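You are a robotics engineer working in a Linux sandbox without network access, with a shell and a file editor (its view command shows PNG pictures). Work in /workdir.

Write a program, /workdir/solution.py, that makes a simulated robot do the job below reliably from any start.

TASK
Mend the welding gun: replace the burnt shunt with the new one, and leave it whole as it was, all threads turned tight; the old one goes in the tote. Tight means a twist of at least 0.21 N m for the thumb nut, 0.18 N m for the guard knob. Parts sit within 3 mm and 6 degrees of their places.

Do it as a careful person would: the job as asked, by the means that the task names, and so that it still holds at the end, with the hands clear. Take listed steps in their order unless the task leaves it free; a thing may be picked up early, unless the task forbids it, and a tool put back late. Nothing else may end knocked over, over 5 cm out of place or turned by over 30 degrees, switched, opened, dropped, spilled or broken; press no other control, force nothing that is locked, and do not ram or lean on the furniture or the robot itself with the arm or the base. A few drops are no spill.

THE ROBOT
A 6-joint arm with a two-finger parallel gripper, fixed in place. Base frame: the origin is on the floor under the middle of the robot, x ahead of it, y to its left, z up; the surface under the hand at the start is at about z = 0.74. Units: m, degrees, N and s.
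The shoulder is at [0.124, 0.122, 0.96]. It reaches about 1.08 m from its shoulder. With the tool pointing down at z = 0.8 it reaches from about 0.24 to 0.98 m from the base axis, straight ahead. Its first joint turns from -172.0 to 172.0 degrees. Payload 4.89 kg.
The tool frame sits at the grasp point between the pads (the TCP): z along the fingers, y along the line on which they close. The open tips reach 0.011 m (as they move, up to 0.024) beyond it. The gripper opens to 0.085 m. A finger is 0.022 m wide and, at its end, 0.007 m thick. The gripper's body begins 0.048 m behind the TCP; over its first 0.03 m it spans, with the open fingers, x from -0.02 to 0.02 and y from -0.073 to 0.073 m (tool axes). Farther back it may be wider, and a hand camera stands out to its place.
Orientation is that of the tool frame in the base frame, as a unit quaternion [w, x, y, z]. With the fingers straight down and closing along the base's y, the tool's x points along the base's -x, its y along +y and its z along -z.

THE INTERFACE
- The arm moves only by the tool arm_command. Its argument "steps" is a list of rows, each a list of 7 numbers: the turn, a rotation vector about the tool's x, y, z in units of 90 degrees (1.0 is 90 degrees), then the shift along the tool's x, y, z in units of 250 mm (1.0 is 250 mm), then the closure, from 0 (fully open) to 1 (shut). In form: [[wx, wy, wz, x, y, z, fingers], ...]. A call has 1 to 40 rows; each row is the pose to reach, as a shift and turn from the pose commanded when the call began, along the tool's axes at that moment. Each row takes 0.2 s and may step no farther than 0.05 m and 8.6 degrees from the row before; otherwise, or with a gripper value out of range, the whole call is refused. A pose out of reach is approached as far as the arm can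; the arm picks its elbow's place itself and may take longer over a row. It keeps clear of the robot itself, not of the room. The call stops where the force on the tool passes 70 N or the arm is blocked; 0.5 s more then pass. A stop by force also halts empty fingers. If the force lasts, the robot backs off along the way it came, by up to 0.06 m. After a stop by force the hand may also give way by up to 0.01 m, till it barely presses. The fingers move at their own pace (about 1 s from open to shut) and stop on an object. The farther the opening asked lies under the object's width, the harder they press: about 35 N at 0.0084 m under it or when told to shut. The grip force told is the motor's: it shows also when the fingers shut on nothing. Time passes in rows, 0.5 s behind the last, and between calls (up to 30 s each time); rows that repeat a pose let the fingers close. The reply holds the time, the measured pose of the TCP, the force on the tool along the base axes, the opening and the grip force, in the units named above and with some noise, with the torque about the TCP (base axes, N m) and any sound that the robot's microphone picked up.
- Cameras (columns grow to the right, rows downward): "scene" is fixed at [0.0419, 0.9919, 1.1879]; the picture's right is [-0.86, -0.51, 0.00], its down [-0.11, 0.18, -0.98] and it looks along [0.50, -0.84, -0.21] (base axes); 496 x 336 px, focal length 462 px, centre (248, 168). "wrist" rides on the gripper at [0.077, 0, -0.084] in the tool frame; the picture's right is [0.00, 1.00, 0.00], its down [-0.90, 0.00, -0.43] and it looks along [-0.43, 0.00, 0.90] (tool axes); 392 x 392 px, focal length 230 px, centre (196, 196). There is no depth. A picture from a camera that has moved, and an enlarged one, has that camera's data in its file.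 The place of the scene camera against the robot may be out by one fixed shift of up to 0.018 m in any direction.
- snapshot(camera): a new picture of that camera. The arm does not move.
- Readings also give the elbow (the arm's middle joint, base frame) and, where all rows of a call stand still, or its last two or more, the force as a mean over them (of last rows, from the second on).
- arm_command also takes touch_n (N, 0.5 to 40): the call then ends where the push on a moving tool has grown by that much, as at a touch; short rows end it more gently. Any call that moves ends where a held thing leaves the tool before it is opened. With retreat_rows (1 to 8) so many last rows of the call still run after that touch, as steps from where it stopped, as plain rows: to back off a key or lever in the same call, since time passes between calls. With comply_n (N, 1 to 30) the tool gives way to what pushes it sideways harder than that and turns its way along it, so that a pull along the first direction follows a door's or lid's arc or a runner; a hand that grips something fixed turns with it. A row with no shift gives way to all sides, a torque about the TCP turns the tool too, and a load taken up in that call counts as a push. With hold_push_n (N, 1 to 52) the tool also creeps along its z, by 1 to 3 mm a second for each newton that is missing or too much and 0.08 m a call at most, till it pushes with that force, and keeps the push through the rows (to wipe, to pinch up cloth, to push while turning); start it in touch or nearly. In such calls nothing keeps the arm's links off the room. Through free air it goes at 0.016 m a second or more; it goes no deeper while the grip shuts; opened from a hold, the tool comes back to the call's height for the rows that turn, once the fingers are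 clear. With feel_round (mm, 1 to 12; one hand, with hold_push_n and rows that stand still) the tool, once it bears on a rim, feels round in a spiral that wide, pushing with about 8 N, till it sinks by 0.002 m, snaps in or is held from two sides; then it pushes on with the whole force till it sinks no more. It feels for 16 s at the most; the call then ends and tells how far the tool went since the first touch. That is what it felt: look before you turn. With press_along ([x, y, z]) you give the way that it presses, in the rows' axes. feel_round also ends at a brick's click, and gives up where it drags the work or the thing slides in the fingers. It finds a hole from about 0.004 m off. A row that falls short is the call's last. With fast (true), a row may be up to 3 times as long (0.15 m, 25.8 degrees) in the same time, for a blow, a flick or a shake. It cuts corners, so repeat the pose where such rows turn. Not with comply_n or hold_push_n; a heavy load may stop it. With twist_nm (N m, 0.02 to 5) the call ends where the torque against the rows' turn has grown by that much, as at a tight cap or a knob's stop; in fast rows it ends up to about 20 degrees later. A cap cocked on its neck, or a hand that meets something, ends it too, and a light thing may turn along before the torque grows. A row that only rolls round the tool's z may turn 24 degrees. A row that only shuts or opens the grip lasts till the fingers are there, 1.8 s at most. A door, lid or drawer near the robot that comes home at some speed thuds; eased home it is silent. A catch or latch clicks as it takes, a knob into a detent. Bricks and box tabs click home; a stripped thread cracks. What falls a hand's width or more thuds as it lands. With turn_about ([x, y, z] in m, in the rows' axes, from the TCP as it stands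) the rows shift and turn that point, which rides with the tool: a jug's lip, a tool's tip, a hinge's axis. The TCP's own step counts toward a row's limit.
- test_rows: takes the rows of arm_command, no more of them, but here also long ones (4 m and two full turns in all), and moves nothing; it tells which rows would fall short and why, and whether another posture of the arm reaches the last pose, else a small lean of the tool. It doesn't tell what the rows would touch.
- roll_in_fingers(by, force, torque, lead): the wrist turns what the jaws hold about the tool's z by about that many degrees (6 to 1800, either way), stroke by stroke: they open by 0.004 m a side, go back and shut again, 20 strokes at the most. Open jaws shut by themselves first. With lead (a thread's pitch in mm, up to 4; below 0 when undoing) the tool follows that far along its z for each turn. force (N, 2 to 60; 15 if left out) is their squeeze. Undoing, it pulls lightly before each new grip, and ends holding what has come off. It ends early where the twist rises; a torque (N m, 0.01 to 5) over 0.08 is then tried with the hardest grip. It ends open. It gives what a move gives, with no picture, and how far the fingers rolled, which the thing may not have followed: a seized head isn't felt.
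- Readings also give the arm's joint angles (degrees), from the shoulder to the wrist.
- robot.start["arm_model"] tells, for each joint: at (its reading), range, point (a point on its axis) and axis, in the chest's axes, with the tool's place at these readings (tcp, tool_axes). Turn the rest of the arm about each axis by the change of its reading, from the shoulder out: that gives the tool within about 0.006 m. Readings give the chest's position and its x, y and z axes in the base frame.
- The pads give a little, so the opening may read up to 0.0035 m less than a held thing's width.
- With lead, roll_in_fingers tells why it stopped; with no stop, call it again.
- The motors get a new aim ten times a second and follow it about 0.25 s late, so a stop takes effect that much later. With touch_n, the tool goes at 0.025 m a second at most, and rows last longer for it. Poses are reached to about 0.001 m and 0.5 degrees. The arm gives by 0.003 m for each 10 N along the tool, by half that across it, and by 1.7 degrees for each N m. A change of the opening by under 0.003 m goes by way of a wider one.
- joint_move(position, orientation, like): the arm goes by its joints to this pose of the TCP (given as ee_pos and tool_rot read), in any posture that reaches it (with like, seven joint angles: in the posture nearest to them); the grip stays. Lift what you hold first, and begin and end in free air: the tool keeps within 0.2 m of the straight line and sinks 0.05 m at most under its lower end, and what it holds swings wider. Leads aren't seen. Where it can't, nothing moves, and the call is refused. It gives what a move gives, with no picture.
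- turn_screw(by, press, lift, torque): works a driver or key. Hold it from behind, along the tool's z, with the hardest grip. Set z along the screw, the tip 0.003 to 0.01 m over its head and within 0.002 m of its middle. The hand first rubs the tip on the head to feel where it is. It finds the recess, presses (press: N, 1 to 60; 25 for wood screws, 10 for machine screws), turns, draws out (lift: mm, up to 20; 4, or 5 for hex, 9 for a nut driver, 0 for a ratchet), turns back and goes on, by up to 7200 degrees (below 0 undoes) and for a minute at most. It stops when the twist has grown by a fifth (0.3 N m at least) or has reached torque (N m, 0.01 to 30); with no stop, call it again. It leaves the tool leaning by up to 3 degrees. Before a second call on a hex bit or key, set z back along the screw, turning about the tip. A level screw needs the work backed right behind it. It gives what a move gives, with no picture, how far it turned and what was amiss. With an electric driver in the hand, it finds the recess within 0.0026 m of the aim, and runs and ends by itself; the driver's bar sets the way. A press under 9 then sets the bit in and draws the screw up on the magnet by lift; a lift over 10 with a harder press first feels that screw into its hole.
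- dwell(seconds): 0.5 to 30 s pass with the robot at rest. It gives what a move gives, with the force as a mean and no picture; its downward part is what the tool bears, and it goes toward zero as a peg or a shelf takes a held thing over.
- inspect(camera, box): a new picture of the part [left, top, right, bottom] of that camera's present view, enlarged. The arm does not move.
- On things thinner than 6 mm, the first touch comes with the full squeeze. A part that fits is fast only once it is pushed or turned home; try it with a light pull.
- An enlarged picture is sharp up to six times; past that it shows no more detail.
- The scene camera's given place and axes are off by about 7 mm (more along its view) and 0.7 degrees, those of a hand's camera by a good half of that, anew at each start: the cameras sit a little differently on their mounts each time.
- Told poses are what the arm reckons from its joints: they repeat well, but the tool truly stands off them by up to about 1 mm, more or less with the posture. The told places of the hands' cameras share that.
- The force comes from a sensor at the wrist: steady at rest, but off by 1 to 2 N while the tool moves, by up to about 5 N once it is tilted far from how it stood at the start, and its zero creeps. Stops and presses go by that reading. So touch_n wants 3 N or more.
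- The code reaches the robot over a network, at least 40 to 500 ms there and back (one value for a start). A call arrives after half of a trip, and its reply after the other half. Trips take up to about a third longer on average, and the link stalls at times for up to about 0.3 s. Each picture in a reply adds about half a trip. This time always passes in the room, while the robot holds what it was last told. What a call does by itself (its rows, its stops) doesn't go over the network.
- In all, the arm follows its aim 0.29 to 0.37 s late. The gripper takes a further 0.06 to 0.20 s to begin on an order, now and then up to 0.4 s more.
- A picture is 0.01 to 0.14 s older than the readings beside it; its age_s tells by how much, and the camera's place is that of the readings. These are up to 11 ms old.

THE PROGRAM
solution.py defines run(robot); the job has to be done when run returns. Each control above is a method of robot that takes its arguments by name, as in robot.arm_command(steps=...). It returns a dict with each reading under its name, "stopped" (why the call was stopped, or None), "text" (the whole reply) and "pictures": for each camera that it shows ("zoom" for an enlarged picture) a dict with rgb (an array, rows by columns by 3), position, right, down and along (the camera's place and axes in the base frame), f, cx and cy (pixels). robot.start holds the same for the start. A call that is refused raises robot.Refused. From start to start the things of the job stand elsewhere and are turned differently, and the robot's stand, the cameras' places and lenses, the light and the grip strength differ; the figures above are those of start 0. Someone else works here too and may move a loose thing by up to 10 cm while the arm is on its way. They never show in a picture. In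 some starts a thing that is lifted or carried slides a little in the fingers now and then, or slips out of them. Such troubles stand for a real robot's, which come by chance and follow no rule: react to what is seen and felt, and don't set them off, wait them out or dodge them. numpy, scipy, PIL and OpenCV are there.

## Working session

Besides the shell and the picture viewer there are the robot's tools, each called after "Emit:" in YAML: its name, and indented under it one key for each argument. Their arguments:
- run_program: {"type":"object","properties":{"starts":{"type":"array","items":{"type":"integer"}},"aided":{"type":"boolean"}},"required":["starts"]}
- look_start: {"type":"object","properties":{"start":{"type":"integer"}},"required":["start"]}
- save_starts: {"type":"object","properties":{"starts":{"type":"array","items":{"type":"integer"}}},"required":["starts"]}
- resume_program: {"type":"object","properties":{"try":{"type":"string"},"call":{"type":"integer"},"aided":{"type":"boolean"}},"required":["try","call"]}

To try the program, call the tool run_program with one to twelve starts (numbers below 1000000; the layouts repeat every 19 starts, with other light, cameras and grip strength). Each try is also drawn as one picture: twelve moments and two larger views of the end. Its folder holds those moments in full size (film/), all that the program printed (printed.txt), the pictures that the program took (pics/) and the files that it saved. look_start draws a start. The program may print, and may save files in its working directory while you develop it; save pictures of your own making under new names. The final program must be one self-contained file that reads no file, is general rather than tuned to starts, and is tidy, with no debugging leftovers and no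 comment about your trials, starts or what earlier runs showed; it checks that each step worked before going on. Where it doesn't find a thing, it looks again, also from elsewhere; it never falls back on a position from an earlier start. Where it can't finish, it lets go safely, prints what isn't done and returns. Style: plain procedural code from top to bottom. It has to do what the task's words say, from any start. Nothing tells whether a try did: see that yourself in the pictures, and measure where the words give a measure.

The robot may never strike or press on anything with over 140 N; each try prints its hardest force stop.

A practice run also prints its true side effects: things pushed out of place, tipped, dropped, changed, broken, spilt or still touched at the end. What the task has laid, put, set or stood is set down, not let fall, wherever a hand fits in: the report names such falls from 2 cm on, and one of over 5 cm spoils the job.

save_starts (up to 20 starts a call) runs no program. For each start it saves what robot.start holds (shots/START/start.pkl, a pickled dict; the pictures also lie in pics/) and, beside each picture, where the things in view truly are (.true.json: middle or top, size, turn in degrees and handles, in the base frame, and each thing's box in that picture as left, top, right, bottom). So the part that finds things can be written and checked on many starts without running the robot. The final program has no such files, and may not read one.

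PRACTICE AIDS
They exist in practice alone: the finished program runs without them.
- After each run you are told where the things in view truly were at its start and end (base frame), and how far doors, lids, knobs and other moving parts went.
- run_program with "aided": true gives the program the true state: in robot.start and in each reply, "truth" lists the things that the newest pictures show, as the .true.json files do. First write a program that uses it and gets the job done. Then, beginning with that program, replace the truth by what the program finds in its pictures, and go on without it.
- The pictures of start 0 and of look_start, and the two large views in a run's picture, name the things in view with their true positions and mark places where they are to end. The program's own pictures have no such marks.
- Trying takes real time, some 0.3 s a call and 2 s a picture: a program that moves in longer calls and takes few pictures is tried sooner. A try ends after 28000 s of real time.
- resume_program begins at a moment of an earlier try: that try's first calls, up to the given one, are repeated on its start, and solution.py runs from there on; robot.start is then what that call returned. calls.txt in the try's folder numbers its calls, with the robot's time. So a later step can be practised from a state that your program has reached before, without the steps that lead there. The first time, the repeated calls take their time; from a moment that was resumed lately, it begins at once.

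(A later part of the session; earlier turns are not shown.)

```bash
cd /workdir; grep -n "not seen on its seat" runs/040_start57/log.txt | head; n=$(grep -n "not seen on its seat" runs/040_start57/log.txt | head -1 | cut -d: -f1); sed -n "$((n-45)),$((n+3))p" runs/040_start57/log.txt | cut -c1-230; cat dev/harness.py | head -150
```

```text
895:Trying again: the front nut is not seen on its seat.
1193:Stopped: the front nut is not seen on its seat. Not done: fit the front nut; fit the guard; fit the knob.
   #917 t2105 arm_1  p[0.5439, 0.0, 0.8537] h14.1 tl0.3 j7 149.8 F[0.38, -0.09, -0.46] Tz-0.01 o0.0464 
   #918 t2108 arm_14  p[0.5425, 0.0006, 0.8599] h-57.9 tl0.4 j7 -138.0 F[0.1, 0.2, -0.6] Tz0.0 o0.0464 
   #919 t2110 arm_3  p[0.5434, 0.0008, 0.8609] h-58.0 tl0.4 j7 -138.0 F[0.06, 0.24, -1.02] Tz-0.01 o0.0464 
   #920 t2112 arm_1  p[0.5443, 0.0013, 0.861] h-58.0 tl0.2 j7 -138.0 F[1.67, 1.08, -0.83] Tz-0.01 o0.0296 
   #921 t2113 arm_1  p[0.5433, 0.001, 0.8613] h-58.0 tl0.2 j7 -138.1 F[0.29, 0.19, -0.58] Tz-0.03 o0.0468 
   #922 t2115 arm_2  p[0.5433, 0.001, 0.8612] h-72.8 tl0.2 j7 -123.2 F[-0.3, -0.1, -0.4] Tz-0.02 o0.0468 
   #923 t2117 arm_1  p[0.5443, 0.0013, 0.8615] h-72.8 tl0.2 j7 -123.3 F[2.01, 1.13, 0.18] Tz-0.03 o0.0296 
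   #924 t2119 arm_1  p[0.5444, 0.0013, 0.8615] h-72.8 tl0.2 j7 -123.2 F[-0.19, 0.16, -0.84] Tz-0.02 o0.0468 
   #925 t2120 arm_2  p[0.5436, 0.001, 0.8607] h-87.7 tl0.3 j7 -108.1 F[0.4, 0.3, -0.6] Tz-0.02 o0.0468 
   #926 t2122 arm_1  p[0.5447, 0.0009, 0.8613] h-87.7 tl0.1 j7 -108.2 F[2.33, 0.43, -0.63] Tz0.0 o0.0292 
   #927 t2125 arm_12 {'twist_nm': 0.3} p[0.5446, 0.0002, 0.86] h13.8 tl0.2 j7 150.2 F[5.0, -1.1, 1.0] Tz0.01 o0.0288 
   #928 t2127 arm_1  p[0.5447, 0.0002, 0.86] h13.8 tl0.2 j7 150.2 F[0.27, 0.08, -0.82] Tz-0.01 o0.0468 
   #929 t2131 arm_14  p[0.5438, 0.0009, 0.8591] h-58.2 tl0.3 j7 -137.7 F[-0.1, -0.2, -0.4] Tz-0.01 o0.0468 
   #930 t2133 arm_1  p[0.5443, 0.0012, 0.8593] h-58.2 tl0.3 j7 -137.7 F[1.51, 0.66, -0.53] Tz0.02 o0.0288 
   #931 t2137 arm_14 {'twist_nm': 0.3} p[0.5438, 0.0001, 0.8583] h14.2 tl0.2 j7 149.8 F[2.5, -2.3, -0.8] Tz0.03 o0.0288 
   #932 t2138 arm_1  p[0.5435, 0.0006, 0.8582] h14.3 tl0.3 j7 149.7 F[0.62, -0.33, -0.42] Tz0.0 o0.0468 
   #933 t2142 arm_14  p[0.5435, 0.0006, 0.8584] h-57.6 tl0.3 j7 -138.5 F[-0.2, -0.1, -0.4] Tz-0.01 o0.0468 
   #934 t2144 arm_1  p[0.5442, 0.0012, 0.8586] h-57.5 tl0.3 j7 -138.5 F[1.67, 0.94, -0.38] Tz0.02 o0.0288 
   #935 t2148 arm_14 {'twist_nm': 0.3} p[0.5438, 0.0, 0.8575] h13.6 tl0.3 j7 150.5 F[1.5, -2.1, -0.7] Tz0.01 o0.0288 
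   #936 t2149 arm_1  p[0.5434, 0.0008, 0.8574] h13.6 tl0.3 j7 150.6 F[0.43, 0.12, -0.45] Tz-0.02 o0.0468 
   #937 t2153 arm_14  p[0.5439, 0.0007, 0.8573] h-58.2 tl0.3 j7 -137.7 F[0.2, 0.3, -0.9] Tz0.0 o0.0468 
   #938 t2155 arm_1  p[0.5444, 0.0011, 0.8575] h-58.2 tl0.2 j7 -137.7 F[1.59, 0.91, -0.47] Tz0.01 o0.0288 
   #939 t2158 arm_14 {'twist_nm': 0.3} p[0.5437, 0.0, 0.8567] h14.4 tl0.3 j7 149.8 F[1.9, -0.8, 1.6] Tz0.0 o0.0288 
   #940 t2160 arm_1  p[0.5435, 0.0011, 0.8555] h14.4 tl0.3 j7 149.9 F[0.8, -0.41, 0.13] Tz-0.01 o0.0468 
   #941 t2164 arm_14  p[0.5436, 0.0014, 0.8565] h-57.7 tl0.1 j7 -138.2 F[0.6, 0.4, -0.6] Tz-0.02 o0.0468 
   #942 t2165 arm_1  p[0.5441, 0.0017, 0.8567] h-57.7 tl0.1 j7 -138.2 F[1.66, 1.06, -0.35] Tz0.02 o0.0288 
   #943 t2169 arm_14 {'twist_nm': 0.3} p[0.5435, -0.0002, 0.8556] h13.9 tl0.3 j7 150.1 F[1.9, -1.8, -0.2] Tz0.02 o0.0288 
   #944 t2171 arm_1  p[0.5431, 0.0008, 0.8557] h13.8 tl0.3 j7 150.2 F[0.58, -0.62, -0.18] Tz0.0 o0.0468 
   #945 t2175 arm_14  p[0.5433, 0.0007, 0.8558] h-58.0 tl0.2 j7 -137.9 F[-0.1, 0.1, -0.7] Tz-0.01 o0.0468 
   #946 t2176 arm_1  p[0.5442, 0.0012, 0.8561] h-58.2 tl0.0 j7 -137.8 F[1.8, 1.14, -0.69] Tz-0.02 o0.0283 
   #947 t2180 arm_14 {'twist_nm': 0.3} p[0.5436, -0.0002, 0.855] h14.0 tl0.2 j7 149.9 F[0.7, -2.9, 2.2] Tz-0.01 o0.0283 
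   #948 t2182 arm_1  p[0.5435, 0.0007, 0.854] h14.0 tl0.2 j7 150.0 F[0.37, -0.72, 0.15] Tz-0.03 o0.0468 
   #949 t2184 arm_8  p[0.5435, 0.0009, 0.8541] h158.1 tl0.2 j7 6.0 F[0.5, -0.1, -1.0] Tz-0.03 o0.0468 
   #950 t2211 roll0 {'by': 720, 'force': 20, 'torque': 0.42, 'lead': 1.25} p[0.5449, 0.0001, 0.8522] h143.3 tl0.5 j7 20.7 F[0.15, 0.07, -0.43] Tz-0.02 o0.0428 fingers rolled: 171.0 | strokes: 4 | stopped: the twist at the wrist ro
   #951 t2213 arm_1  p[0.5449, 0.0001, 0.8523] h143.3 tl0.5 j7 20.7 F[0.01, 0.06, -0.47] Tz-0.01 o0.0468 
   #952 t2214 arm_3  p[0.5449, 0.0002, 0.8534] h179.3 tl0.5 j7 -15.2 F[0.4, -0.4, -0.5] Tz-0.03 o0.0468 
   #953 t2216 arm_3  p[0.5444, 0.0012, 0.8534] h179.2 tl0.1 j7 -15.2 F[0.39, -0.31, -0.43] Tz-0.01 o0.0468 
   #954 t2229 roll0 {'by': 720, 'force': 20, 'torque': 0.42, 'lead': 1.25} p[0.5438, 0.0004, 0.8525] h177.8 tl0.0 j7 -13.8 F[0.26, -0.11, -0.41] Tz0.0 o0.0437 fingers rolled: 0.0 | strokes: 2 | stopped: the twist at the wrist rose
   #955 t2231 arm_1  p[0.5438, 0.0004, 0.8525] h177.8 tl0.0 j7 -13.8 F[0.43, -0.12, -0.45] Tz-0.01 o0.0468 
   #956 t2232 arm_3  p[0.5434, 0.0003, 0.8762] h177.8 tl0.0 j7 -13.8 F[0.05, 0.27, -0.74] Tz-0.02 o0.0468 
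   #957 t2234 arm_3  p[0.5445, 0.0009, 0.8771] h179.9 tl0.0 j7 -15.8 F[0.36, -0.1, -0.45] Tz-0.03 o0.0468 
   @174 front nut OK r0.006 free=True score0.90 sup1.00 vis1.00 merit1.90 next0.91 at[0.5456, 0.0008, 0.8238] h179.9 tl0.3 err([0.6, 0.8, -2.2], 18.9, 0)
   #959 t2237 arm_5  p[0.5438, 0.0004, 0.9609] h179.9 tl0.0 j7 -15.9 F[-0.02, 0.04, -0.33] Tz-0.02 o0.0468 
   #960 t2238 arm_4  p[0.5938, 0.0011, 0.96] h179.9 tl0.0 j7 -14.3 F[0.73, 0.04, -0.56] Tz-0.01 o0.0468 
   @175 front nut OK r0.025 free=True score0.94 sup0.99 vis1.00 merit1.93 next0.00 at[0.5451, 0.0006, 0.8233] h179.9 tl0.4 err([0.1, 0.6, -2.7], 18.9, 0)
Trying again: the front nut is not seen on its seat.
   #962 t2241 arm_6  p[0.5938, 0.0012, 1.0906] h179.9 tl0.0 j7 -14.3 F[-0.24, 0.04, -0.1] Tz-0.02 o0.0468 
   #963 t2244 arm_8  p[0.5309, 0.22, 1.0903] h179.9 tl0.0 j7 10.2 F[0.11, 0.64, -0.58] Tz-0.03 o0.0468 
   #965 t2247 arm_6  p[0.4521, 0.1131, 1.0897] h179.9 tl0.0 j7 -2.9 F[0.02, -0.33, -0.79] Tz-0.02 o0.0468 


# ================= development harness (never part of the final file) =================
import pickle as _pk
_LOG = []
import builtins as _bi
_F = open("log.txt", "w")
def print(*a):
    _bi.print(*a, file=_F, flush=True)
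    if not str(a[0]).startswith(("   ", "Done")): _bi.print(*a)
    if str(a[0]).startswith("Done"):
        _bi.print(f"   STATE at call {now.robot.n}", file=_F, flush=True)
        st = {k: getattr(now, k) for k in ("gun", "work_yaw", "mount", "camera_error", "shoulder", "closure")}
        st["parts"] = {n: {k: getattr(p, k) for k in ("place", "seat", "gap", "lost", "on_gun")} for n, p in now.parts.items()}
        _pk.dump(st, open(f"state_{now.robot.n}.pkl", "wb"))
class _Proxy:
    def __init__(self, robot):
        self._r = robot; self.start = robot.start; self.Refused = robot.Refused; self.truth = robot.start.get("truth"); self.n = 0
    def __getattr__(self, name):
        f = getattr(self._r, name)
        def call(**kw):
            r = f(**kw); self.n += 1
            if r.get("truth"): self.truth = r["truth"]
            if "ee_pos" in r:
                o = {k: v for k, v in kw.items() if k != "steps"}
                extra = [l for l in r["text"].split("\n") if not l.startswith(("time_s", "ee_pos", "tool_rot", "force", "mean force", "wrist_t", "opening", "grip_f", "joint", "elbow", "chest"))]
                q = r["tool_rot"]; R = Rotation.from_quat([*q[1:], q[0]]).as_matrix()
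                print(f"   #{self.n} t{r['time_s']:.0f} {name[:4]}{len(kw.get('steps', []))} {o or ''} p{r['ee_pos']} h{heading(R):.1f} tl{tilt(R):.1f} j7 {r['joint angles'][6]} F{r.get('mean force', r['force'])} Tz{r['wrist_torque'][2]} o{r['opening']}", " | ".join(extra).replace("the force on the tool changed by as much as was asked","TOUCH").replace("; the commanded pose now lies on the row's line, as far along as the tool got","")[:300])
            return r
        return call
def _truth(kind, place):
    key = {id(KNOB): "knob", id(NUT): "nut", id(WASHER): "washer", id(GUARD): "shunt guard", id(NEW_SHUNT): "new shunt", id(BURNT_SHUNT): "burnt", id(TOTE): "tote"}[id(kind)]
    out = []
    for t in now.robot.truth or []:
        if key in t["name"]:
            c = np.array(t.get("centre", t.get("top")), float); c[2] = t["foot_top_z"][0] if "foot_top_z" in t else c[2] - 0.004
            out.append((norm(c - place[:3, 3]), np.round((place[:3, 3] - c) * 1e3, 1).tolist(), round(float(wrap(heading(place) - t["yaw"] - (0 if kind is TOTE else 90), 180)), 1), t.get("tilt")))
    return min(out, key=lambda o: o[0])[1:] if out else None
_refine, _candidates, _hand_view, _run, _calibrate, _measure_hold, _find = refine, candidates, hand_view, run, calibrate, measure_hold, find
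def hand_view(picture, tool, opening):
    view = _hand_view(picture, tool, opening); view.index = len(_LOG)
    _LOG.append(dict(n=now.robot.n, pic=picture, tool=tool, opening=opening, error=now.camera_error, truth=now.robot.truth, fits=[], asks=[]))
    if len(_LOG) > 1:
        with open("log_part.pkl", "ab") as f: _pk.dump(_LOG[-2], f)
        _LOG[-2] = dict(fits=[], asks=[])
    return view
def candidates(view, kind, near, radius, swing):
    c = _candidates(view, kind, near, radius, swing); now.scores.update({id(p): s for s, p in c}); now.keep += c; return c
def refine(view, kind, place, free):
    r = _refine(view, kind, place, free); now.tried.append((now.scores[id(place)], *r)); return r
def find(view, part, near, radius, swing=90, lifts=(0.0,)):
    now.scores, now.tried, now.keep = {}, [], []
    place = _find(view, part, near, radius, swing, lifts)
    name = [k for k, v in globals().items() if v is part.kind and k.isupper()][0]
    _LOG[view.index]["asks"].append((name, near, radius, swing, lifts, place, view.camera, view.seen > 0.5))
    show = [t for t in now.tried if t[1] is place] or now.tried[:1]
    rest = max([min(1, t[0] / max(t[3], .01)) + t[2] for t in now.tried if show and apart(t[1], show[0][1]) > 0.002] + [0])
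    for s, p, sup, vis in show:
        _LOG[view.index]["fits"].append((name, p))
        print(f"   @{view.index} {part.name} {'OK' if place is not None else 'NONE'} r{radius:.3f} free={len(lifts) > 1} score{s:.2f} sup{sup:.2f} vis{vis:.2f} merit{min(1, s / max(vis, .01)) + sup:.2f} next{rest:.2f} at{np.round(p[:3, 3], 4).tolist()} h{heading(p):.1f} tl{tilt(p):.1f} err{_truth(part.kind, p)}")
    if not show: print(f"   @{view.index} {part.name} NONE no candidates")
    return place
def calibrate():
    v = _calibrate(); e = now.camera_error
    print("   CAL", np.round(e[:3, 3] * 1e3, 1), np.round(Rotation.from_matrix(e[:3, :3]).as_rotvec(degrees=True), 2), "gun", np.round(now.gun[:3, 3], 4), round(heading(now.gun), 2), _truth(GUARD, now.parts["guard"].seat))
    return v
def measure_hold(part):
    _measure_hold(part); d = now.hold @ inv(part.kind.hold)
    print("   HOLD", part.name, np.round((now.hold - part.kind.hold)[:3, 3] * 1e3, 1), np.round(Rotation.from_matrix(d[:3, :3]).as_rotvec(degrees=True), 1))
_locate, _askew, _examine, _likely, _fitsil, _set_down = locate, askew_grasps, examine, likely_points, fit_silhouettes, set_down
_DROPS = []; _EXAMS = []
def _true_all(part):
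    key = {"knob": "knob", "guard": "shunt guard", "burnt shunt": "burnt", "new shunt": "new shunt"}.get(part.name, part.name.split()[-1])
    return [(np.round(apply(inv(now.gun), t["centre"]), 3).tolist(), round(float(wrap(t["yaw"] + 90 - heading(now.gun)))), t.get("tilt")) for t in now.robot.truth or [] if key in t["name"] and "centre" in t]
def _show(kind, p):
    return None if p is None else (np.round(apply(inv(now.gun) @ p, (0, 0, kind.size[2] / 2)), 3).tolist(), np.round(Rotation.from_matrix((inv(now.gun) @ p)[:3, :3]).as_euler("xyz", degrees=True)).tolist())
def likely_points(part, views, maps):
    g = _likely(part, views, maps)
    _DROPS.append(dict(name=part.name, before=[v.index for v in part.memory.views], after=[v.index for v in views], ends=part.memory.ends, place=part.memory.place, gun=now.gun, truth=now.robot.truth, guesses=[pose(*p) for p in g]))
    _pk.dump(_DROPS, open("drops.pkl", "wb"))
    print("   POINTS", part.name, [np.round(apply(inv(now.gun), p), 3).tolist() for p in g], "TRUE", _true_all(part))
    return g
def fit_silhouettes(kind, views, maps, point, rolls):
    m, p = _fitsil(kind, views, maps, point, rolls); print("   SILH", round(m, 2), _show(kind, p)); return m, p
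def examine(part, point):
    i0 = len(_LOG); m, p = _examine(part, point)
    _EXAMS.append(dict(name=part.name, views=list(range(i0, i0 + 3)), point=point, gun=now.gun, truth=now.robot.truth, merit=m, pose=p))
    _pk.dump(_EXAMS, open("exams.pkl", "wb"))
    print("   EXAM", part.name, f"@{i0}", round(m, 2), _show(part.kind, p), "from", np.round(apply(inv(now.gun), point), 3).tolist())
    return m, p
def locate(part):
    p = None
    try: p = _locate(part)
    finally: print("   LOCATE", part.name, _show(part.kind, p), "TRUE", _true_all(part), "t", now.reading["time_s"])
    return p
_lift_out = lift_out
def lift_out(part, height):
    a = now.tool; n = now.robot.n; r = _lift_out(part, height)
    print("   LIFT", r, "calls", now.robot.n - n, "shift", np.round((now.tool - a)[:2, 3], 3).tolist()); return r
def askew_grasps(part, lying):
    o = list(_askew(part, lying)); m, tool, above, w = max(o, key=lambda o: o[0]); r = inv(now.gun) @ tool
    a, hold = most_upright(part.kind, inv(tool) @ lying, w - 0.018)
    print("   FETCH", part.name, "merit", round(m, 4), "ease", round(ease(part, lying, tool, w), 4), "tcp", np.round(r[:3, 3], 3).tolist(), "h", round(heading(r)), "up", np.round(r[2, :3], 2).tolist(), "w", w, "awk", round(a), "stance up", np.round(hold[:3, 2], 2).tolist())
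    return o
import os as _os, random as _random
_RNG = _random.Random(_os.urandom(4))
_STRESS = {}
_INJ = Record(left=None, count=0)
_take_hold, _command = take_hold, command
def take_hold(part, hold):
    _take_hold(part, hold)
    p, longest = _STRESS.get(part.name.split()[-1], (0, 0))
    _INJ.left = _RNG.uniform(0.03, longest) if _INJ.count < 6 and not part.lost and _RNG.random() < p else None
def command(rows, **options):
    if now.held is not None and _INJ.left is not None and "hold_push_n" not in options:
        steps = norm(np.diff(np.vstack([[0, 0, 0], np.array(rows)[:, 3:]]), axis=0), axis=1).cumsum()
        if steps[-1] > _INJ.left:
            k = int(np.argmax(steps > _INJ.left)); part = now.held
            wide = float(1 - open_width(part.kind) / FULL_OPENING)
            out = [[*(np.divide(row[:3], 90)), *(np.divide(row[3:], 0.25)), now.closure if i < k else wide] for i, row in enumerate((rows + rows[-1:] * 2)[:min(40, k + 2)])]
            note(now.robot.arm_command(steps=np.array(out).tolist(), **options))
            print("DROP", part.name, "at", np.round(apply(inv(now.gun) @ now.tool @ now.hold, (0, 0, 0)), 3))
            now.held, _INJ.left = None, None; _INJ.count += 1
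            part.place, part.lost = pose(*now.tool[:2, 3], now.gun[2, 3], heading(now.tool @ now.hold)), True
            set_opening(open_width(part.kind))
            _command([[0, 0, 0, 0, 0, -0.003]] * 3)
            raise Setback(f"the {part.name} was let go on purpose")
        _INJ.left -= steps[-1]
    return _command(rows, **options)
def run(robot):
    try:
        _run(_Proxy(robot))
    finally:
        with open("log_part.pkl", "ab") as f: _pk.dump(_LOG[-1], f)
```

```bash
cd /workdir/dev; cat off.py; cat show.py; cat replay.py; cat margins.py; cat stress.py; cat build.sh
```

```text
# offline helpers
import main as M, numpy as np, cv2, pickle, glob
from main import *
def setup():
    now.camera_error=np.eye(4); now.held=None; now.aside=None; now.blocked=[]; now.shoulder=np.array([.06,0,.96])
    now.parts={name: Record(name=name, kind=kind, offset=offset, place=None, on_gun=True) for name, kind, offset in PARTS}
def T4(p,R):
    T=np.eye(4); T[:3,:3]=R; T[:3,3]=p; return T
def draw(view,kind=None,place=None,sc=1):
    im=view.image.copy(); im[view.seen<0.5]=im[view.seen<0.5]*0.7+[0,60,0]
    im=cv2.resize(np.clip(im,0,255).astype('u1'),None,fx=sc,fy=sc)
    if place is not None:
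        xy, outward, wall = kind.edges[:, :2], kind.edges[:, 2:4], kind.edges[:, 4]
        facing = ((apply(inv(place), view.camera[:3, 3])[:2] - xy) * outward).sum(1) > 0
        for x,y in (project(view,apply(place,np.column_stack([xy, kind.top - wall * facing])))+.5)*sc: 
            if 0<=x<im.shape[1] and 0<=y<im.shape[0]: im[int(y),int(x)]=(255,0,255)
    return im
def mont(T,cols,out='/tmp/m.png'):
    h=max(t.shape[0] for t in T); w=max(t.shape[1] for t in T)
    T=[np.pad(t,((0,h-t.shape[0]),(0,w-t.shape[1]),(0,0))) for t in T]
    while len(T)%cols: T.append(T[0]*0)
    cv2.imwrite(out,np.vstack([np.hstack(T[k:k+cols]) for k in range(0,len(T),cols)])[:,:,::-1])
def load_log(run):
    import os
    if os.path.exists(run+'/log.pkl'): return pickle.load(open(run+'/log.pkl','rb'))
    L=[]
    with open(run+'/log_part.pkl','rb') as f:
        while True:
            try: L.append(pickle.load(f))
            except Exception: return L
# show.py run cols scale idx...
import sys
from off import *
setup(); run=glob.glob(f'/workdir/runs/{sys.argv[1]}*')[0]; L=load_log(run); T=[]
idx=[]
for a in sys.argv[4:]:
    idx+= list(range(int(a.split('-')[0]),min(len(L),int(a.split('-')[1])+1))) if '-' in a else [int(a)]
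sc=float(sys.argv[3])
for i in idx:
    e=L[i]; now.camera_error=e['error']; v=hand_view(e['pic'],e['tool'],e['opening']); v.seen[:]=1
    im=draw(v,getattr(M,e['fits'][0][0]),e['fits'][0][1],sc) if e['fits'] else draw(v,sc=sc)
    im=im.copy(); cv2.putText(im,f"@{i} #{e['n']}",(3,12),0,0.45,(0,255,0)); T.append(im)
mont(T,int(sys.argv[2]))
import json,sys
from off import *
def load(run):
    calls=[l.split() for l in open(run+'/calls.txt')]
    pics=[p for p in sorted(glob.glob(run+'/pics/*.png'),key=lambda p:int(p.split('/')[-1].split('_')[0])) if not p.split('/')[-1].startswith('000_')]
    return pics
def pic(p):
    d=json.load(open(p[:-4]+'.json')); d['rgb']=cv2.imread(p)[:,:,::-1]; return d
MOUNT=T4([0.077,0,-0.084],np.array([[0,1,0],[-0.9031,0,-0.4295],[-0.4295,0,0.9031]]).T)
def view(p,opening):
    d=pic(p); return hand_view(d,make_view(d).told@inv(MOUNT),opening)
def calib(pics,gun):
    setup(); now.gun=gun; seat=gun@pose(z=0.088); views=[view(p,0.085) for p in pics[2:8]]
    unpack=lambda v:(nudge(v[:6]/1000),pose(v[6]/1000,v[7]/1000,0,v[8]/10))
    values=np.zeros(9)
    for reach in (16,10,6,3,2,2):
        e,s=unpack(values)
        for v in views: v.camera=v.told@e
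        tr=[trace(v,GUARD,seat@s,reach) for v in views]
        values=least_squares(lambda x:np.concatenate([misfit(v,seat@unpack(x)[1],t,v.told@unpack(x)[0]) for v,t in zip(views,tr)]),values,loss='cauchy',f_scale=reach/6).x
    now.camera_error,s=unpack(values); now.gun=seat@s@inv(seat)@gun
if __name__=='__main__':
    pics=load('/workdir/runs/039_start50'); calib(pics,pose(0.467,0.537,0.74,45))
    part=now.parts['new shunt']; part.lost=False; seat=now.gun@pose(z=0.07)
    for k,r,lifts in ((51,0.006,(0,0.003)),(52,0.025,(-0.012,-0.006,0,0.006,0.012)),(57,0.025,(-0.012,-0.006,0,0.006,0.012)),(82,0.006,(0,0.003))):
        v=view(pics[k],0.06)
        for s,g in [c for l in lifts for c in candidates(v,part.kind,raised(seat,l),r,20)]:
            p,sup,vis=refine(v,part.kind,g,True); print(k,'merit %.2f'%(min(1,s/max(vis,.01))+sup),np.round((inv(seat)@p)[:3,3]*1e3,1),'tilt %.1f'%tilt(p),'yaw %.1f'%heading(inv(seat)@p))
import glob,re,collections,numpy as np
G=collections.defaultdict(list)
for f in sorted(glob.glob('/workdir/runs/03[0-8]*/log.txt')+glob.glob('/workdir/runs/04*/log.txt')):
    for l in open(f):
        m=re.match(r'\s+@(\d+) (.*?) (OK|NONE) r(\S+) free=(\w+) score\S+ sup\S+ vis(\S+) merit(\S+) next(\S+) at(\[.*?\]) h\S+ tl(\S+) err(.*)',l)
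        if m:
            err=eval(m[11]); e=np.linalg.norm(err[0]) if err else -1
            G[(m[2].replace('front ','').replace('rear ',''),m[4],m[5])].append((m[3],float(m[7]),e,float(m[10]),f.split('/')[-2]+'@'+m[1]))
for k in sorted(G):
    v=G[k]; ok=[x for x in v if x[0]=='OK']; no=[x for x in v if x[0]=='NONE' and 0<=x[2]<5]
    print(k,'n',len(v),'ok',len(ok),'minmerit',sorted(x[1] for x in ok)[:3],'maxerr',[(round(x[2],1),x[4]) for x in sorted(ok,key=lambda x:-x[2])[:2]],'tilt',sorted(x[3] for x in ok)[-2:],'missed',[(x[1],x[4]) for x in no][:4])
_STRESS.update(washer=(0.5,0.28), guard=(0.2,0.5), shunt=(0.3,0.5), nut=(0.3,0.35), knob=(0.15,0.35))
PATIENCE = 900
class _Over(Exception): pass
_note, _run3 = note, run
def note(reading):
    if reading["time_s"] > 3400: raise _Over()
    return _note(reading)
def run(robot):
    try: _run3(robot)
    except _Over: print("Out of the test's time")
#!/bin/sh
cd /workdir/dev
if [ "$1" = final ]; then cp main.py ../solution.py; else cat main.py harness.py > ../solution.py; fi
python -m py_compile ../solution.py && rm -rf ../__pycache__
```

```bash
cd /workdir; for s in 65 67; do echo "=== $s"; grep -v "^   #" runs/040_start$s/log.txt | grep -v "^   @\|STATE\|CAL\|HOLD" | cut -c1-190 | tail -42; done
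```

```text
=== 65
   EXAM rear nut @72 0.33 ([-0.01, -0.186, 0.072], [61.0, 0.0, -179.0]) from [0.027, -0.183, 0.099]
   EXAM rear nut @75 0.23 ([0.086, -0.184, 0.038], [84.0, 0.0, 72.0]) from [0.087, -0.229, 0.036]
   POINTS rear nut [[-0.088, 0.204, 0.015]] TRUE [([-0.07, 0.3, 0.009], 54, 0), ([-0.008, 0.022, 0.024], 46, 90)]
   EXAM rear nut @82 0.21 ([-0.094, 0.179, 0.007], [91.0, 0.0, -91.0]) from [-0.088, 0.204, 0.015]
   POINTS rear nut [[-0.319, 0.511, 0.008], [0.095, 0.224, 0.008]] TRUE [([-0.07, 0.3, 0.009], 54, 0), ([-0.008, 0.022, 0.024], 46, 90)]
   EXAM rear nut @89 0.02 ([-0.319, 0.534, 0.008], [73.0, 0.0, -27.0]) from [-0.319, 0.511, 0.008]
   EXAM rear nut @92 0.26 ([0.128, 0.252, 0.043], [41.0, 0.0, 9.0]) from [0.095, 0.224, 0.008]
   POINTS rear nut [[0.188, -0.699, 0.015], [-0.152, -0.706, 0.015]] TRUE []
   EXAM rear nut @99 0.08 ([0.18, -0.712, 0.007], [50.0, 0.0, 6.0]) from [0.188, -0.699, 0.015]
   EXAM rear nut @102 0.12 ([-0.151, -0.711, 0.007], [71.0, -0.0, 180.0]) from [-0.152, -0.706, 0.015]
   POINTS rear nut [[0.014, -0.335, 0.071], [0.028, -0.49, 0.029], [0.053, -0.331, 0.029], [-0.004, -0.48, 0.064]] TRUE [([-0.008, 0.022, 0.024], 46, 90)]
   EXAM rear nut @109 0.42 ([0.009, -0.302, 0.036], [124.0, 0.0, -19.0]) from [0.014, -0.335, 0.071]
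   EXAM rear nut @112 0.18 ([0.056, -0.456, 0.036], [70.0, -0.0, 155.0]) from [0.028, -0.49, 0.029]
   EXAM rear nut @115 0.04 ([0.057, -0.377, 0.017], [64.0, 0.0, 85.0]) from [0.053, -0.331, 0.029]
   EXAM rear nut @118 0.09 ([0.027, -0.459, 0.088], [26.0, 0.0, -79.0]) from [-0.004, -0.48, 0.064]
   LOCATE rear nut None TRUE [([-0.008, 0.022, 0.024], 46, 90)] t 1154.2
Trying again: the rear nut is nowhere to be seen.
   POINTS rear nut [[-0.006, 0.023, 0.008], [-0.045, 0.069, 0.12]] TRUE []
   EXAM rear nut @125 0.59 ([-0.008, 0.022, 0.024], [90.0, 0.0, -45.0]) from [-0.006, 0.023, 0.008]
   EXAM rear nut @128 0.31 ([-0.024, 0.07, 0.11], [101.0, 0.0, 165.0]) from [-0.045, 0.069, 0.12]
   EXAM rear nut @131 0.0 ([0.067, 0.0, 0.077], [13.0, 0.0, -84.0]) from [0.065, 0.0, 0.095]
   POINTS rear nut [] TRUE []
   POINTS rear nut [[0.144, -0.265, 0.008]] TRUE []
   EXAM rear nut @138 0.22 ([0.146, -0.294, 0.028], [111.0, 0.0, -110.0]) from [0.144, -0.265, 0.008]
   POINTS rear nut [[0.026, -0.29, 0.057], [0.054, -0.205, 0.071], [0.083, -0.226, 0.043], [0.026, -0.184, 0.099]] TRUE [([-0.07, 0.3, 0.009], 54, 0)]
   EXAM rear nut @145 0.44 ([0.013, -0.301, 0.017], [69.0, 0.0, -83.0]) from [0.026, -0.29, 0.057]
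   EXAM rear nut @148 0.33 ([0.021, -0.187, 0.059], [21.0, -0.0, 136.0]) from [0.054, -0.205, 0.071]
   EXAM rear nut @151 0.24 ([0.088, -0.182, 0.037], [103.0, -0.0, -4.0]) from [0.083, -0.226, 0.043]
   EXAM rear nut @154 0.32 ([-0.009, -0.185, 0.07], [62.0, 0.0, 180.0]) from [0.026, -0.184, 0.099]
   POINTS rear nut [] TRUE [([-0.07, 0.3, 0.009], 54, 0), ([-0.008, 0.022, 0.024], 46, 90)]
   POINTS rear nut [[0.088, 0.231, 0.008], [-0.322, 0.507, 0.008]] TRUE [([-0.07, 0.3, 0.009], 54, 0), ([-0.008, 0.022, 0.024], 46, 90)]
   EXAM rear nut @165 0.35 ([0.105, 0.277, 0.012], [69.0, 0.0, 40.0]) from [0.088, 0.231, 0.008]
   EXAM rear nut @168 0.02 ([-0.309, 0.482, 0.027], [18.0, 0.0, -121.0]) from [-0.322, 0.507, 0.008]
   POINTS rear nut [[-0.151, -0.706, 0.015]] TRUE []
   EXAM rear nut @175 0.13 ([-0.151, -0.711, 0.007], [71.0, 0.0, 180.0]) from [-0.151, -0.706, 0.015]
   POINTS rear nut [[0.014, -0.335, 0.071], [0.032, -0.494, 0.029], [0.053, -0.331, 0.029], [-0.032, -0.699, 0.015]] TRUE [([-0.008, 0.022, 0.024], 46, 90)]
   EXAM rear nut @182 0.34 ([0.007, -0.333, 0.044], [135.0, 0.0, -87.0]) from [0.014, -0.335, 0.071]
   EXAM rear nut @185 0.21 ([0.047, -0.448, 0.036], [72.0, 0.0, 59.0]) from [0.032, -0.494, 0.029]
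   EXAM rear nut @188 0.03 ([0.072, -0.315, 0.047], [86.0, 0.0, -117.0]) from [0.053, -0.331, 0.029]
   EXAM rear nut @191 0.06 ([-0.034, -0.685, 0.007], [71.0, 0.0, -1.0]) from [-0.032, -0.699, 0.015]
   LOCATE rear nut None TRUE [([-0.008, 0.022, 0.024], 46, 90)] t 1586.0
Stopped: the rear nut is nowhere to be seen. Not done: take off the rear nut; take off the front washer; take off the rear washer; lay the burnt shunt in the tote; fit the new shunt; fit the
=== 67
   LOCATE rear nut ([0.043, -0.06, 0.019], [0.0, 0.0, -180.0]) TRUE [([-0.19, -0.24, 0.009], 18, 0), ([0.042, -0.061, 0.019], 130, 0)] t 696.9
   FETCH rear nut merit -0.0193 ease -0.0159 tcp [0.039, -0.054, 0.035] h -60 up [0.0, 0.0, -1.0] w 0.0474 awk 10 stance up [0.0, 0.0, -1.0]
   POINTS rear nut [[0.044, -0.059, 0.015], [0.034, -0.091, 0.064], [0.026, -0.02, 0.12], [0.002, -0.066, 0.141]] TRUE [([-0.19, -0.24, 0.009], 18, 0), ([0.042, -0.061, 0.019], 130, 0)]
   EXAM rear nut @64 1.02 ([0.043, -0.061, 0.019], [0.0, 0.0, -180.0]) from [0.044, -0.059, 0.015]
   LOCATE rear nut ([0.043, -0.061, 0.019], [0.0, 0.0, -180.0]) TRUE [([-0.19, -0.24, 0.009], 18, 0), ([0.042, -0.061, 0.019], 130, 0)] t 778.8
   FETCH rear nut merit -0.0264 ease -0.0241 tcp [0.045, -0.063, 0.037] h 135 up [0.26, 0.0, -0.97] w 0.0474 awk 12 stance up [0.07, 0.0, -1.0]
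   POINTS rear nut [[0.044, -0.059, 0.015], [0.034, -0.091, 0.057], [0.023, -0.01, 0.148], [0.002, -0.066, 0.141]] TRUE [([-0.19, -0.24, 0.009], 18, 0), ([0.042, -0.061, 0.019], 130, 0)]
   EXAM rear nut @75 1.02 ([0.043, -0.061, 0.019], [0.0, 0.0, -180.0]) from [0.044, -0.059, 0.015]
   LOCATE rear nut ([0.043, -0.061, 0.019], [0.0, 0.0, -180.0]) TRUE [([-0.19, -0.24, 0.009], 18, 0), ([0.042, -0.061, 0.019], 130, 0)] t 861.0
   FETCH rear nut merit -0.0277 ease -0.0212 tcp [0.037, -0.064, 0.034] h 30 up [0.87, 0.0, -0.5] w 0.0474 awk 23 stance up [0.79, 0.0, -0.62]
Trying again: the hand met something on its way.
   POINTS rear nut [[0.044, -0.059, 0.015], [0.033, -0.091, 0.057], [0.026, -0.02, 0.127], [0.001, -0.066, 0.148]] TRUE [([-0.19, -0.24, 0.009], 18, 0), ([0.042, -0.061, 0.019], 130, 0)]
   EXAM rear nut @86 1.03 ([0.043, -0.06, 0.019], [0.0, 0.0, -180.0]) from [0.044, -0.059, 0.015]
   LOCATE rear nut ([0.043, -0.06, 0.019], [0.0, 0.0, -180.0]) TRUE [([-0.19, -0.24, 0.009], 18, 0), ([0.042, -0.061, 0.019], 130, 0)] t 938.4
   FETCH rear nut merit -0.0284 ease -0.0271 tcp [0.043, -0.06, 0.035] h -90 up [0.0, 0.0, -1.0] w 0.0474 awk 10 stance up [0.0, 0.0, -1.0]
Trying again: the hand met something on its way.
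   POINTS rear nut [[0.044, -0.059, 0.015], [0.033, -0.091, 0.057], [0.023, -0.01, 0.148], [0.001, -0.066, 0.141]] TRUE [([-0.19, -0.24, 0.009], 18, 0), ([0.042, -0.061, 0.019], 130, 0)]
   EXAM rear nut @97 1.03 ([0.043, -0.061, 0.019], [0.0, 0.0, -180.0]) from [0.044, -0.059, 0.015]
   LOCATE rear nut ([0.043, -0.061, 0.019], [0.0, 0.0, -180.0]) TRUE [([-0.19, -0.24, 0.009], 18, 0), ([0.042, -0.061, 0.019], 130, 0)] t 1004.7
   FETCH rear nut merit -0.0288 ease -0.0265 tcp [0.043, -0.064, 0.037] h 90 up [0.26, 0.0, -0.97] w 0.0474 awk 12 stance up [0.07, 0.0, -1.0]
   POINTS rear nut [[0.044, -0.059, 0.015], [0.033, -0.091, 0.057], [0.023, -0.01, 0.148], [0.016, -0.137, 0.106]] TRUE [([-0.19, -0.24, 0.009], 18, 0), ([0.042, -0.061, 0.019], 130, 0)]
   EXAM rear nut @108 1.02 ([0.043, -0.061, 0.019], [0.0, 0.0, -180.0]) from [0.044, -0.059, 0.015]
   LOCATE rear nut ([0.043, -0.061, 0.019], [0.0, 0.0, -180.0]) TRUE [([-0.19, -0.24, 0.009], 18, 0), ([0.042, -0.061, 0.019], 130, 0)] t 1083.1
   FETCH rear nut merit -0.044 ease -0.0388 tcp [0.034, -0.063, 0.037] h -165 up [-0.24, 0.0, -0.97] w 0.0474 awk 11 stance up [-0.07, 0.0, -1.0]
   POINTS rear nut [[0.044, -0.059, 0.015], [0.033, -0.091, 0.057], [0.026, -0.02, 0.12], [0.001, -0.066, 0.148]] TRUE [([-0.19, -0.24, 0.009], 18, 0), ([0.042, -0.061, 0.019], 130, 0)]
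   EXAM rear nut @119 1.03 ([0.043, -0.06, 0.019], [0.0, 0.0, -180.0]) from [0.044, -0.059, 0.015]
   LOCATE rear nut ([0.043, -0.06, 0.019], [0.0, 0.0, -180.0]) TRUE [([-0.19, -0.24, 0.009], 18, 0), ([0.042, -0.061, 0.019], 130, 0)] t 1160.9
   FETCH rear nut merit -0.0468 ease -0.0448 tcp [0.04, -0.06, 0.037] h 165 up [-0.24, 0.0, -0.97] w 0.0474 awk 11 stance up [-0.07, 0.0, -1.0]
Trying again: the rear nut does not stand level yet.
   POINTS rear nut [[0.044, -0.06, 0.015], [0.033, -0.091, 0.057], [0.023, -0.01, 0.148], [0.001, -0.067, 0.141]] TRUE [([-0.19, -0.24, 0.009], 18, 0), ([0.042, -0.061, 0.019], 130, 0)]
   EXAM rear nut @130 1.02 ([0.043, -0.06, 0.019], [0.0, 0.0, -180.0]) from [0.044, -0.06, 0.015]
   LOCATE rear nut ([0.043, -0.06, 0.019], [0.0, 0.0, -180.0]) TRUE [([-0.19, -0.24, 0.009], 18, 0), ([0.042, -0.061, 0.019], 130, 0)] t 1243.4
   FETCH rear nut merit -0.0472 ease -0.0459 tcp [0.043, -0.06, 0.035] h 0 up [0.0, 0.0, -1.0] w 0.0474 awk 10 stance up [0.0, 0.0, -1.0]
   POINTS rear nut [[0.044, -0.059, 0.015], [0.033, -0.091, 0.064], [0.026, -0.02, 0.12], [0.002, -0.066, 0.141]] TRUE [([-0.19, -0.24, 0.009], 18, 0), ([0.042, -0.061, 0.019], 130, 0)]
   EXAM rear nut @141 1.02 ([0.043, -0.06, 0.019], [0.0, 0.0, -180.0]) from [0.044, -0.059, 0.015]
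   LOCATE rear nut ([0.043, -0.06, 0.019], [0.0, 0.0, -180.0]) TRUE [([-0.19, -0.24, 0.009], 18, 0), ([0.042, -0.061, 0.019], 130, 0)] t 1326.4
   FETCH rear nut merit -0.0489 ease -0.0455 tcp [0.039, -0.054, 0.035] h -60 up [0.0, 0.0, -1.0] w 0.0474 awk 10 stance up [0.0, 0.0, -1.0]
   POINTS rear nut [[0.044, -0.06, 0.015], [0.034, -0.092, 0.057], [0.023, -0.01, 0.148], [0.002, -0.067, 0.141]] TRUE [([-0.19, -0.24, 0.009], 18, 0), ([0.042, -0.061, 0.019], 130, 0)]
   EXAM rear nut @152 1.02 ([0.043, -0.06, 0.019], [0.0, 0.0, -180.0]) from [0.044, -0.06, 0.015]
   LOCATE rear nut ([0.043, -0.06, 0.019], [0.0, 0.0, -180.0]) TRUE [([-0.19, -0.24, 0.009], 18, 0), ([0.042, -0.061, 0.019], 130, 0)] t 1402.2
   FETCH rear nut merit -0.0505 ease -0.0429 tcp [0.051, -0.052, 0.038] h -135 up [0.5, 0.0, -0.87] w 0.0474 awk 15 stance up [0.34, 0.0, -0.94]
Stopped: the rear nut does not stand level yet. Not done: take off the rear nut; take off the front washer; take off the rear washer; lay the burnt shunt in the tote; fit the new shunt; fit 
```

```bash
cd /workdir; for s in 68 91; do echo "=== $s"; grep -v "^   #" runs/040_start$s/log.txt | grep -v "^   @\|STATE\|CAL\|HOLD" | cut -c1-190 | tail -48; done
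```

```text
=== 68
   POINTS front nut [[-0.165, -0.128, 0.015], [0.097, 0.034, 0.071]] TRUE [([-0.164, -0.13, 0.012], -4, 42), ([0.065, 0.0, 0.095], 0, 0)]
   EXAM front nut @26 1.12 ([-0.163, -0.131, 0.012], [41.0, 0.0, -118.0]) from [-0.165, -0.128, 0.015]
   LOCATE front nut ([-0.163, -0.131, 0.012], [41.0, 0.0, -118.0]) TRUE [([-0.164, -0.13, 0.012], -4, 42), ([0.065, 0.0, 0.095], 0, 0)] t 438.3
   FETCH front nut merit 0.0057 ease 0.0082 tcp [-0.165, -0.13, 0.026] h 152 up [0.0, 0.0, -1.0] w 0.0474 awk 19 stance up [0.53, 0.0, -0.85]
   LIFT True calls 1 shift [-0.0, -0.0]
   POINTS front nut [[-0.01, 0.302, 0.008], [0.139, -0.038, 0.008], [-0.042, 0.213, 0.12]] TRUE [([-0.007, 0.306, 0.012], 86, 42), ([0.065, 0.0, 0.095], 0, 0)]
   EXAM front nut @37 1.16 ([-0.007, 0.306, 0.012], [41.0, 0.0, -31.0]) from [-0.01, 0.302, 0.008]
   LOCATE front nut ([-0.007, 0.306, 0.012], [41.0, 0.0, -31.0]) TRUE [([-0.007, 0.306, 0.012], 86, 42), ([0.065, 0.0, 0.095], 0, 0)] t 557.3
   FETCH front nut merit 0.0074 ease 0.0098 tcp [-0.007, 0.303, 0.029] h -133 up [0.0, 0.17, -0.99] w 0.0474 awk 18 stance up [0.53, 0.0, -0.85]
   LIFT True calls 1 shift [0.0, -0.0]
   POINTS front nut [] TRUE [([-0.004, 0.306, 0.012], 100, 42), ([0.065, 0.0, 0.095], 0, 0)]
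   EXAM front nut @48 1.16 ([-0.004, 0.306, 0.011], [42.0, 0.0, -19.0]) from [-0.007, 0.306, 0.012]
   LOCATE front nut ([-0.004, 0.306, 0.011], [42.0, 0.0, -19.0]) TRUE [([-0.004, 0.306, 0.012], 100, 42), ([0.065, 0.0, 0.095], 0, 0)] t 663.6
   FETCH front nut merit 0.0073 ease 0.0096 tcp [-0.003, 0.303, 0.028] h -120 up [0.0, 0.17, -0.98] w 0.0474 awk 18 stance up [0.53, 0.0, -0.85]
   LIFT True calls 1 shift [-0.0, 0.0]
Trying again: the front nut does not stand level yet.
   POINTS front nut [] TRUE [([-0.004, 0.305, 0.012], 101, 42), ([0.065, 0.0, 0.095], 0, 0)]
   EXAM front nut @59 1.06 ([-0.004, 0.305, 0.012], [42.0, 0.0, -17.0]) from [-0.004, 0.306, 0.011]
   LOCATE front nut ([-0.004, 0.305, 0.012], [42.0, 0.0, -17.0]) TRUE [([-0.004, 0.305, 0.012], 101, 42), ([0.065, 0.0, 0.095], 0, 0)] t 766.6
   FETCH front nut merit 0.0073 ease 0.0096 tcp [-0.003, 0.302, 0.029] h -118 up [0.0, 0.17, -0.99] w 0.0474 awk 18 stance up [0.53, 0.0, -0.85]
   LIFT True calls 1 shift [0.001, 0.0]
   POINTS front nut [] TRUE [([-0.004, 0.307, 0.012], 100, 42), ([0.065, 0.0, 0.095], 0, 0)]
   EXAM front nut @70 1.07 ([-0.005, 0.307, 0.012], [42.0, 0.0, -19.0]) from [-0.004, 0.305, 0.012]
   LOCATE front nut ([-0.005, 0.307, 0.012], [42.0, 0.0, -19.0]) TRUE [([-0.004, 0.307, 0.012], 100, 42), ([0.065, 0.0, 0.095], 0, 0)] t 866.1
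   FETCH front nut merit 0.0073 ease 0.0096 tcp [-0.004, 0.304, 0.029] h -120 up [0.0, 0.17, -0.98] w 0.0474 awk 18 stance up [0.53, 0.0, -0.85]
   LIFT True calls 1 shift [-0.0, -0.0]
   POINTS front nut [] TRUE [([-0.004, 0.306, 0.012], 101, 42), ([0.065, 0.0, 0.095], 0, 0)]
   EXAM front nut @81 1.08 ([-0.003, 0.306, 0.011], [42.0, 0.0, -18.0]) from [-0.005, 0.307, 0.012]
   LOCATE front nut ([-0.003, 0.306, 0.011], [42.0, 0.0, -18.0]) TRUE [([-0.004, 0.306, 0.012], 101, 42), ([0.065, 0.0, 0.095], 0, 0)] t 969.9
   FETCH front nut merit 0.0073 ease 0.0096 tcp [-0.002, 0.303, 0.028] h -119 up [0.0, 0.17, -0.99] w 0.0474 awk 18 stance up [0.53, 0.0, -0.85]
   LIFT True calls 1 shift [-0.0, -0.0]
Trying again: the front nut does not stand level yet.
   POINTS front nut [] TRUE [([-0.004, 0.306, 0.012], 100, 42), ([0.065, 0.0, 0.095], 0, 0)]
   EXAM front nut @92 1.07 ([-0.004, 0.306, 0.012], [42.0, 0.0, -18.0]) from [-0.003, 0.306, 0.011]
   LOCATE front nut ([-0.004, 0.306, 0.012], [42.0, 0.0, -18.0]) TRUE [([-0.004, 0.306, 0.012], 100, 42), ([0.065, 0.0, 0.095], 0, 0)] t 1070.8
   FETCH front nut merit 0.0073 ease 0.0096 tcp [-0.003, 0.303, 0.029] h -119 up [0.0, 0.17, -0.99] w 0.0474 awk 18 stance up [0.53, 0.0, -0.85]
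   LIFT True calls 1 shift [0.0, 0.0]
   POINTS front nut [] TRUE [([-0.004, 0.306, 0.012], 101, 42), ([0.065, 0.0, 0.095], 0, 0)]
   EXAM front nut @103 1.07 ([-0.004, 0.306, 0.012], [42.0, 0.0, -17.0]) from [-0.004, 0.306, 0.012]
   LOCATE front nut ([-0.004, 0.306, 0.012], [42.0, 0.0, -17.0]) TRUE [([-0.004, 0.306, 0.012], 101, 42), ([0.065, 0.0, 0.095], 0, 0)] t 1171.2
   FETCH front nut merit 0.0073 ease 0.0096 tcp [-0.003, 0.303, 0.029] h -118 up [0.0, 0.17, -0.99] w 0.0474 awk 18 stance up [0.53, 0.0, -0.85]
   LIFT True calls 1 shift [0.0, -0.0]
   POINTS front nut [] TRUE [([-0.004, 0.307, 0.012], 100, 42), ([0.065, 0.0, 0.095], 0, 0)]
   EXAM front nut @114 1.07 ([-0.004, 0.307, 0.011], [42.0, 0.0, -18.0]) from [-0.004, 0.306, 0.012]
   LOCATE front nut ([-0.004, 0.307, 0.011], [42.0, 0.0, -18.0]) TRUE [([-0.004, 0.307, 0.012], 100, 42), ([0.065, 0.0, 0.095], 0, 0)] t 1272.7
   FETCH front nut merit 0.0073 ease 0.0096 tcp [-0.003, 0.304, 0.028] h -119 up [0.0, 0.17, -0.99] w 0.0474 awk 18 stance up [0.53, 0.0, -0.85]
   LIFT True calls 1 shift [-0.0, -0.001]
Stopped: the front nut does not stand level yet. Not done: take off the front nut; take off the rear nut; take off the front washer; take off the rear washer; lay the burnt shunt in the tote
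=== 91
Trying again: the hand met something on its way.
   POINTS rear nut [[-0.06, 0.382, 0.008], [-0.038, 0.347, 0.057]] TRUE [([-0.061, 0.384, 0.01], 119, 180)]
   EXAM rear nut @172 0.77 ([-0.061, 0.383, 0.009], [179.0, -0.0, -155.0]) from [-0.06, 0.382, 0.008]
   LOCATE rear nut ([-0.061, 0.383, 0.009], [179.0, -0.0, -155.0]) TRUE [([-0.061, 0.384, 0.01], 119, 180)] t 1731.3
   FETCH rear nut merit -0.0116 ease 0.01 tcp [-0.061, 0.383, 0.025] h -35 up [0.0, -0.0, -1.0] w 0.0474 awk 135 stance up [0.86, 0.14, -0.5]
   LIFT True calls 2 shift [-0.0, -0.001]
Trying again: the rear nut found no level place to stand.
   POINTS rear nut [[0.029, 0.26, 0.008]] TRUE [([0.028, 0.263, 0.01], 142, 180)]
   EXAM rear nut @183 1.14 ([0.029, 0.262, 0.009], [179.0, 0.0, -21.0]) from [0.029, 0.26, 0.008]
   LOCATE rear nut ([0.029, 0.262, 0.009], [179.0, 0.0, -21.0]) TRUE [([0.028, 0.263, 0.01], 142, 180)] t 1849.0
   FETCH rear nut merit -0.011 ease 0.0098 tcp [0.027, 0.265, 0.026] h -66 up [0.71, 0.01, -0.71] w 0.0474 awk 111 stance up [-0.59, 0.0, -0.81]
   LIFT True calls 2 shift [-0.0, 0.0]
   POINTS rear nut [] TRUE [([0.029, 0.263, 0.015], -60, 90)]
   EXAM rear nut @194 1.08 ([0.03, 0.263, 0.015], [91.0, 0.0, 30.0]) from [0.029, 0.262, 0.009]
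   LOCATE rear nut ([0.03, 0.263, 0.015], [91.0, 0.0, 30.0]) TRUE [([0.029, 0.263, 0.015], -60, 90)] t 1966.4
   FETCH rear nut merit 0.0016 ease 0.0097 tcp [0.029, 0.263, 0.027] h -60 up [0.26, -0.0, -0.97] w 0.0474 awk 61 stance up [0.87, 0.0, -0.5]
   LIFT True calls 1 shift [-0.0, 0.0]
   POINTS rear nut [] TRUE [([0.029, 0.262, 0.015], -60, 90)]
   EXAM rear nut @205 1.07 ([0.029, 0.262, 0.015], [91.0, 0.0, 30.0]) from [0.03, 0.263, 0.015]
   LOCATE rear nut ([0.029, 0.262, 0.015], [91.0, 0.0, 30.0]) TRUE [([0.029, 0.262, 0.015], -60, 90)] t 2069.3
   FETCH rear nut merit 0.0016 ease 0.0097 tcp [0.029, 0.262, 0.027] h -60 up [0.26, -0.0, -0.97] w 0.0474 awk 61 stance up [0.87, 0.0, -0.5]
   LIFT True calls 1 shift [-0.0, -0.0]
Trying again: the rear nut does not stand level yet.
   POINTS rear nut [] TRUE [([0.028, 0.261, 0.015], -60, 90)]
   EXAM rear nut @216 1.08 ([0.029, 0.261, 0.014], [91.0, 0.0, 30.0]) from [0.029, 0.262, 0.015]
   LOCATE rear nut ([0.029, 0.261, 0.014], [91.0, 0.0, 30.0]) TRUE [([0.028, 0.261, 0.015], -60, 90)] t 2172.9
   FETCH rear nut merit 0.0016 ease 0.0097 tcp [0.029, 0.261, 0.026] h -60 up [0.26, 0.0, -0.97] w 0.0474 awk 61 stance up [0.87, 0.0, -0.5]
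Trying again: the rear nut slipped out of the fingers.
   POINTS rear nut [[0.017, 0.281, 0.015]] TRUE [([0.021, 0.272, 0.01], -41, 0)]
   EXAM rear nut @227 1.22 ([0.021, 0.272, 0.009], [0.0, 0.0, -0.0]) from [0.017, 0.281, 0.015]
   LOCATE rear nut ([0.021, 0.272, 0.009], [0.0, 0.0, -0.0]) TRUE [([0.021, 0.272, 0.01], -41, 0)] t 2259.7
Trying again: the rear nut slipped out of the fingers.
   POINTS rear nut [] TRUE [([0.011, 0.263, 0.013], -55, 42)]
   EXAM rear nut @239 1.19 ([0.012, 0.263, 0.012], [42.0, 0.0, -78.0]) from [0.02, 0.272, 0.009]
   LOCATE rear nut ([0.012, 0.263, 0.012], [42.0, 0.0, -78.0]) TRUE [([0.011, 0.263, 0.013], -55, 42)] t 2347.6
   FETCH rear nut merit 0.0054 ease 0.0096 tcp [0.013, 0.263, 0.028] h 12 up [0.26, 0.0, -0.97] w 0.0474 awk 16 stance up [-0.28, 0.0, -0.96]
   LIFT True calls 2 shift [0.0, 0.0]
   POINTS rear nut [[0.192, -0.443, 0.008]] TRUE [([0.191, -0.442, 0.01], -133, 0)]
   EXAM rear nut @250 1.22 ([0.19, -0.443, 0.009], [0.0, 0.0, -0.0]) from [0.192, -0.443, 0.008]
   LOCATE rear nut ([0.19, -0.443, 0.009], [0.0, 0.0, -0.0]) TRUE [([0.191, -0.442, 0.01], -133, 0)] t 2490.8
   FETCH rear nut merit 0.0077 ease 0.01 tcp [0.188, -0.444, 0.027] h 30 up [0.26, 0.0, -0.97] w 0.0474 awk 12 stance up [0.07, 0.0, -1.0]
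   LIFT True calls 2 shift [-0.0, 0.001]
   POINTS rear nut [] TRUE [([-0.071, -0.3, 0.01], -17, 0), ([0.189, -0.441, 0.01], -102, 0)]
   EXAM rear nut @261 1.23 ([0.189, -0.441, 0.009], [0.0, 0.0, -0.0]) from [0.19, -0.443, 0.009]
   LOCATE rear nut ([0.189, -0.441, 0.009], [0.0, 0.0, -0.0]) TRUE [([-0.071, -0.3, 0.01], -17, 0), ([0.189, -0.441, 0.01], -102, 0)] t 2630.7
   FETCH rear nut merit 0.0077 ease 0.01 tcp [0.187, -0.443, 0.027] h 30 up [0.26, 0.0, -0.97] w 0.0474 awk 12 stance up [0.07, 0.0, -1.0]
   LIFT True calls 2 shift [0.0, -0.0]
Stopped: the rear nut slipped out of the fingers. Not done: fit the rear nut; fit the front nut; fit the guard; fit the knob.
```

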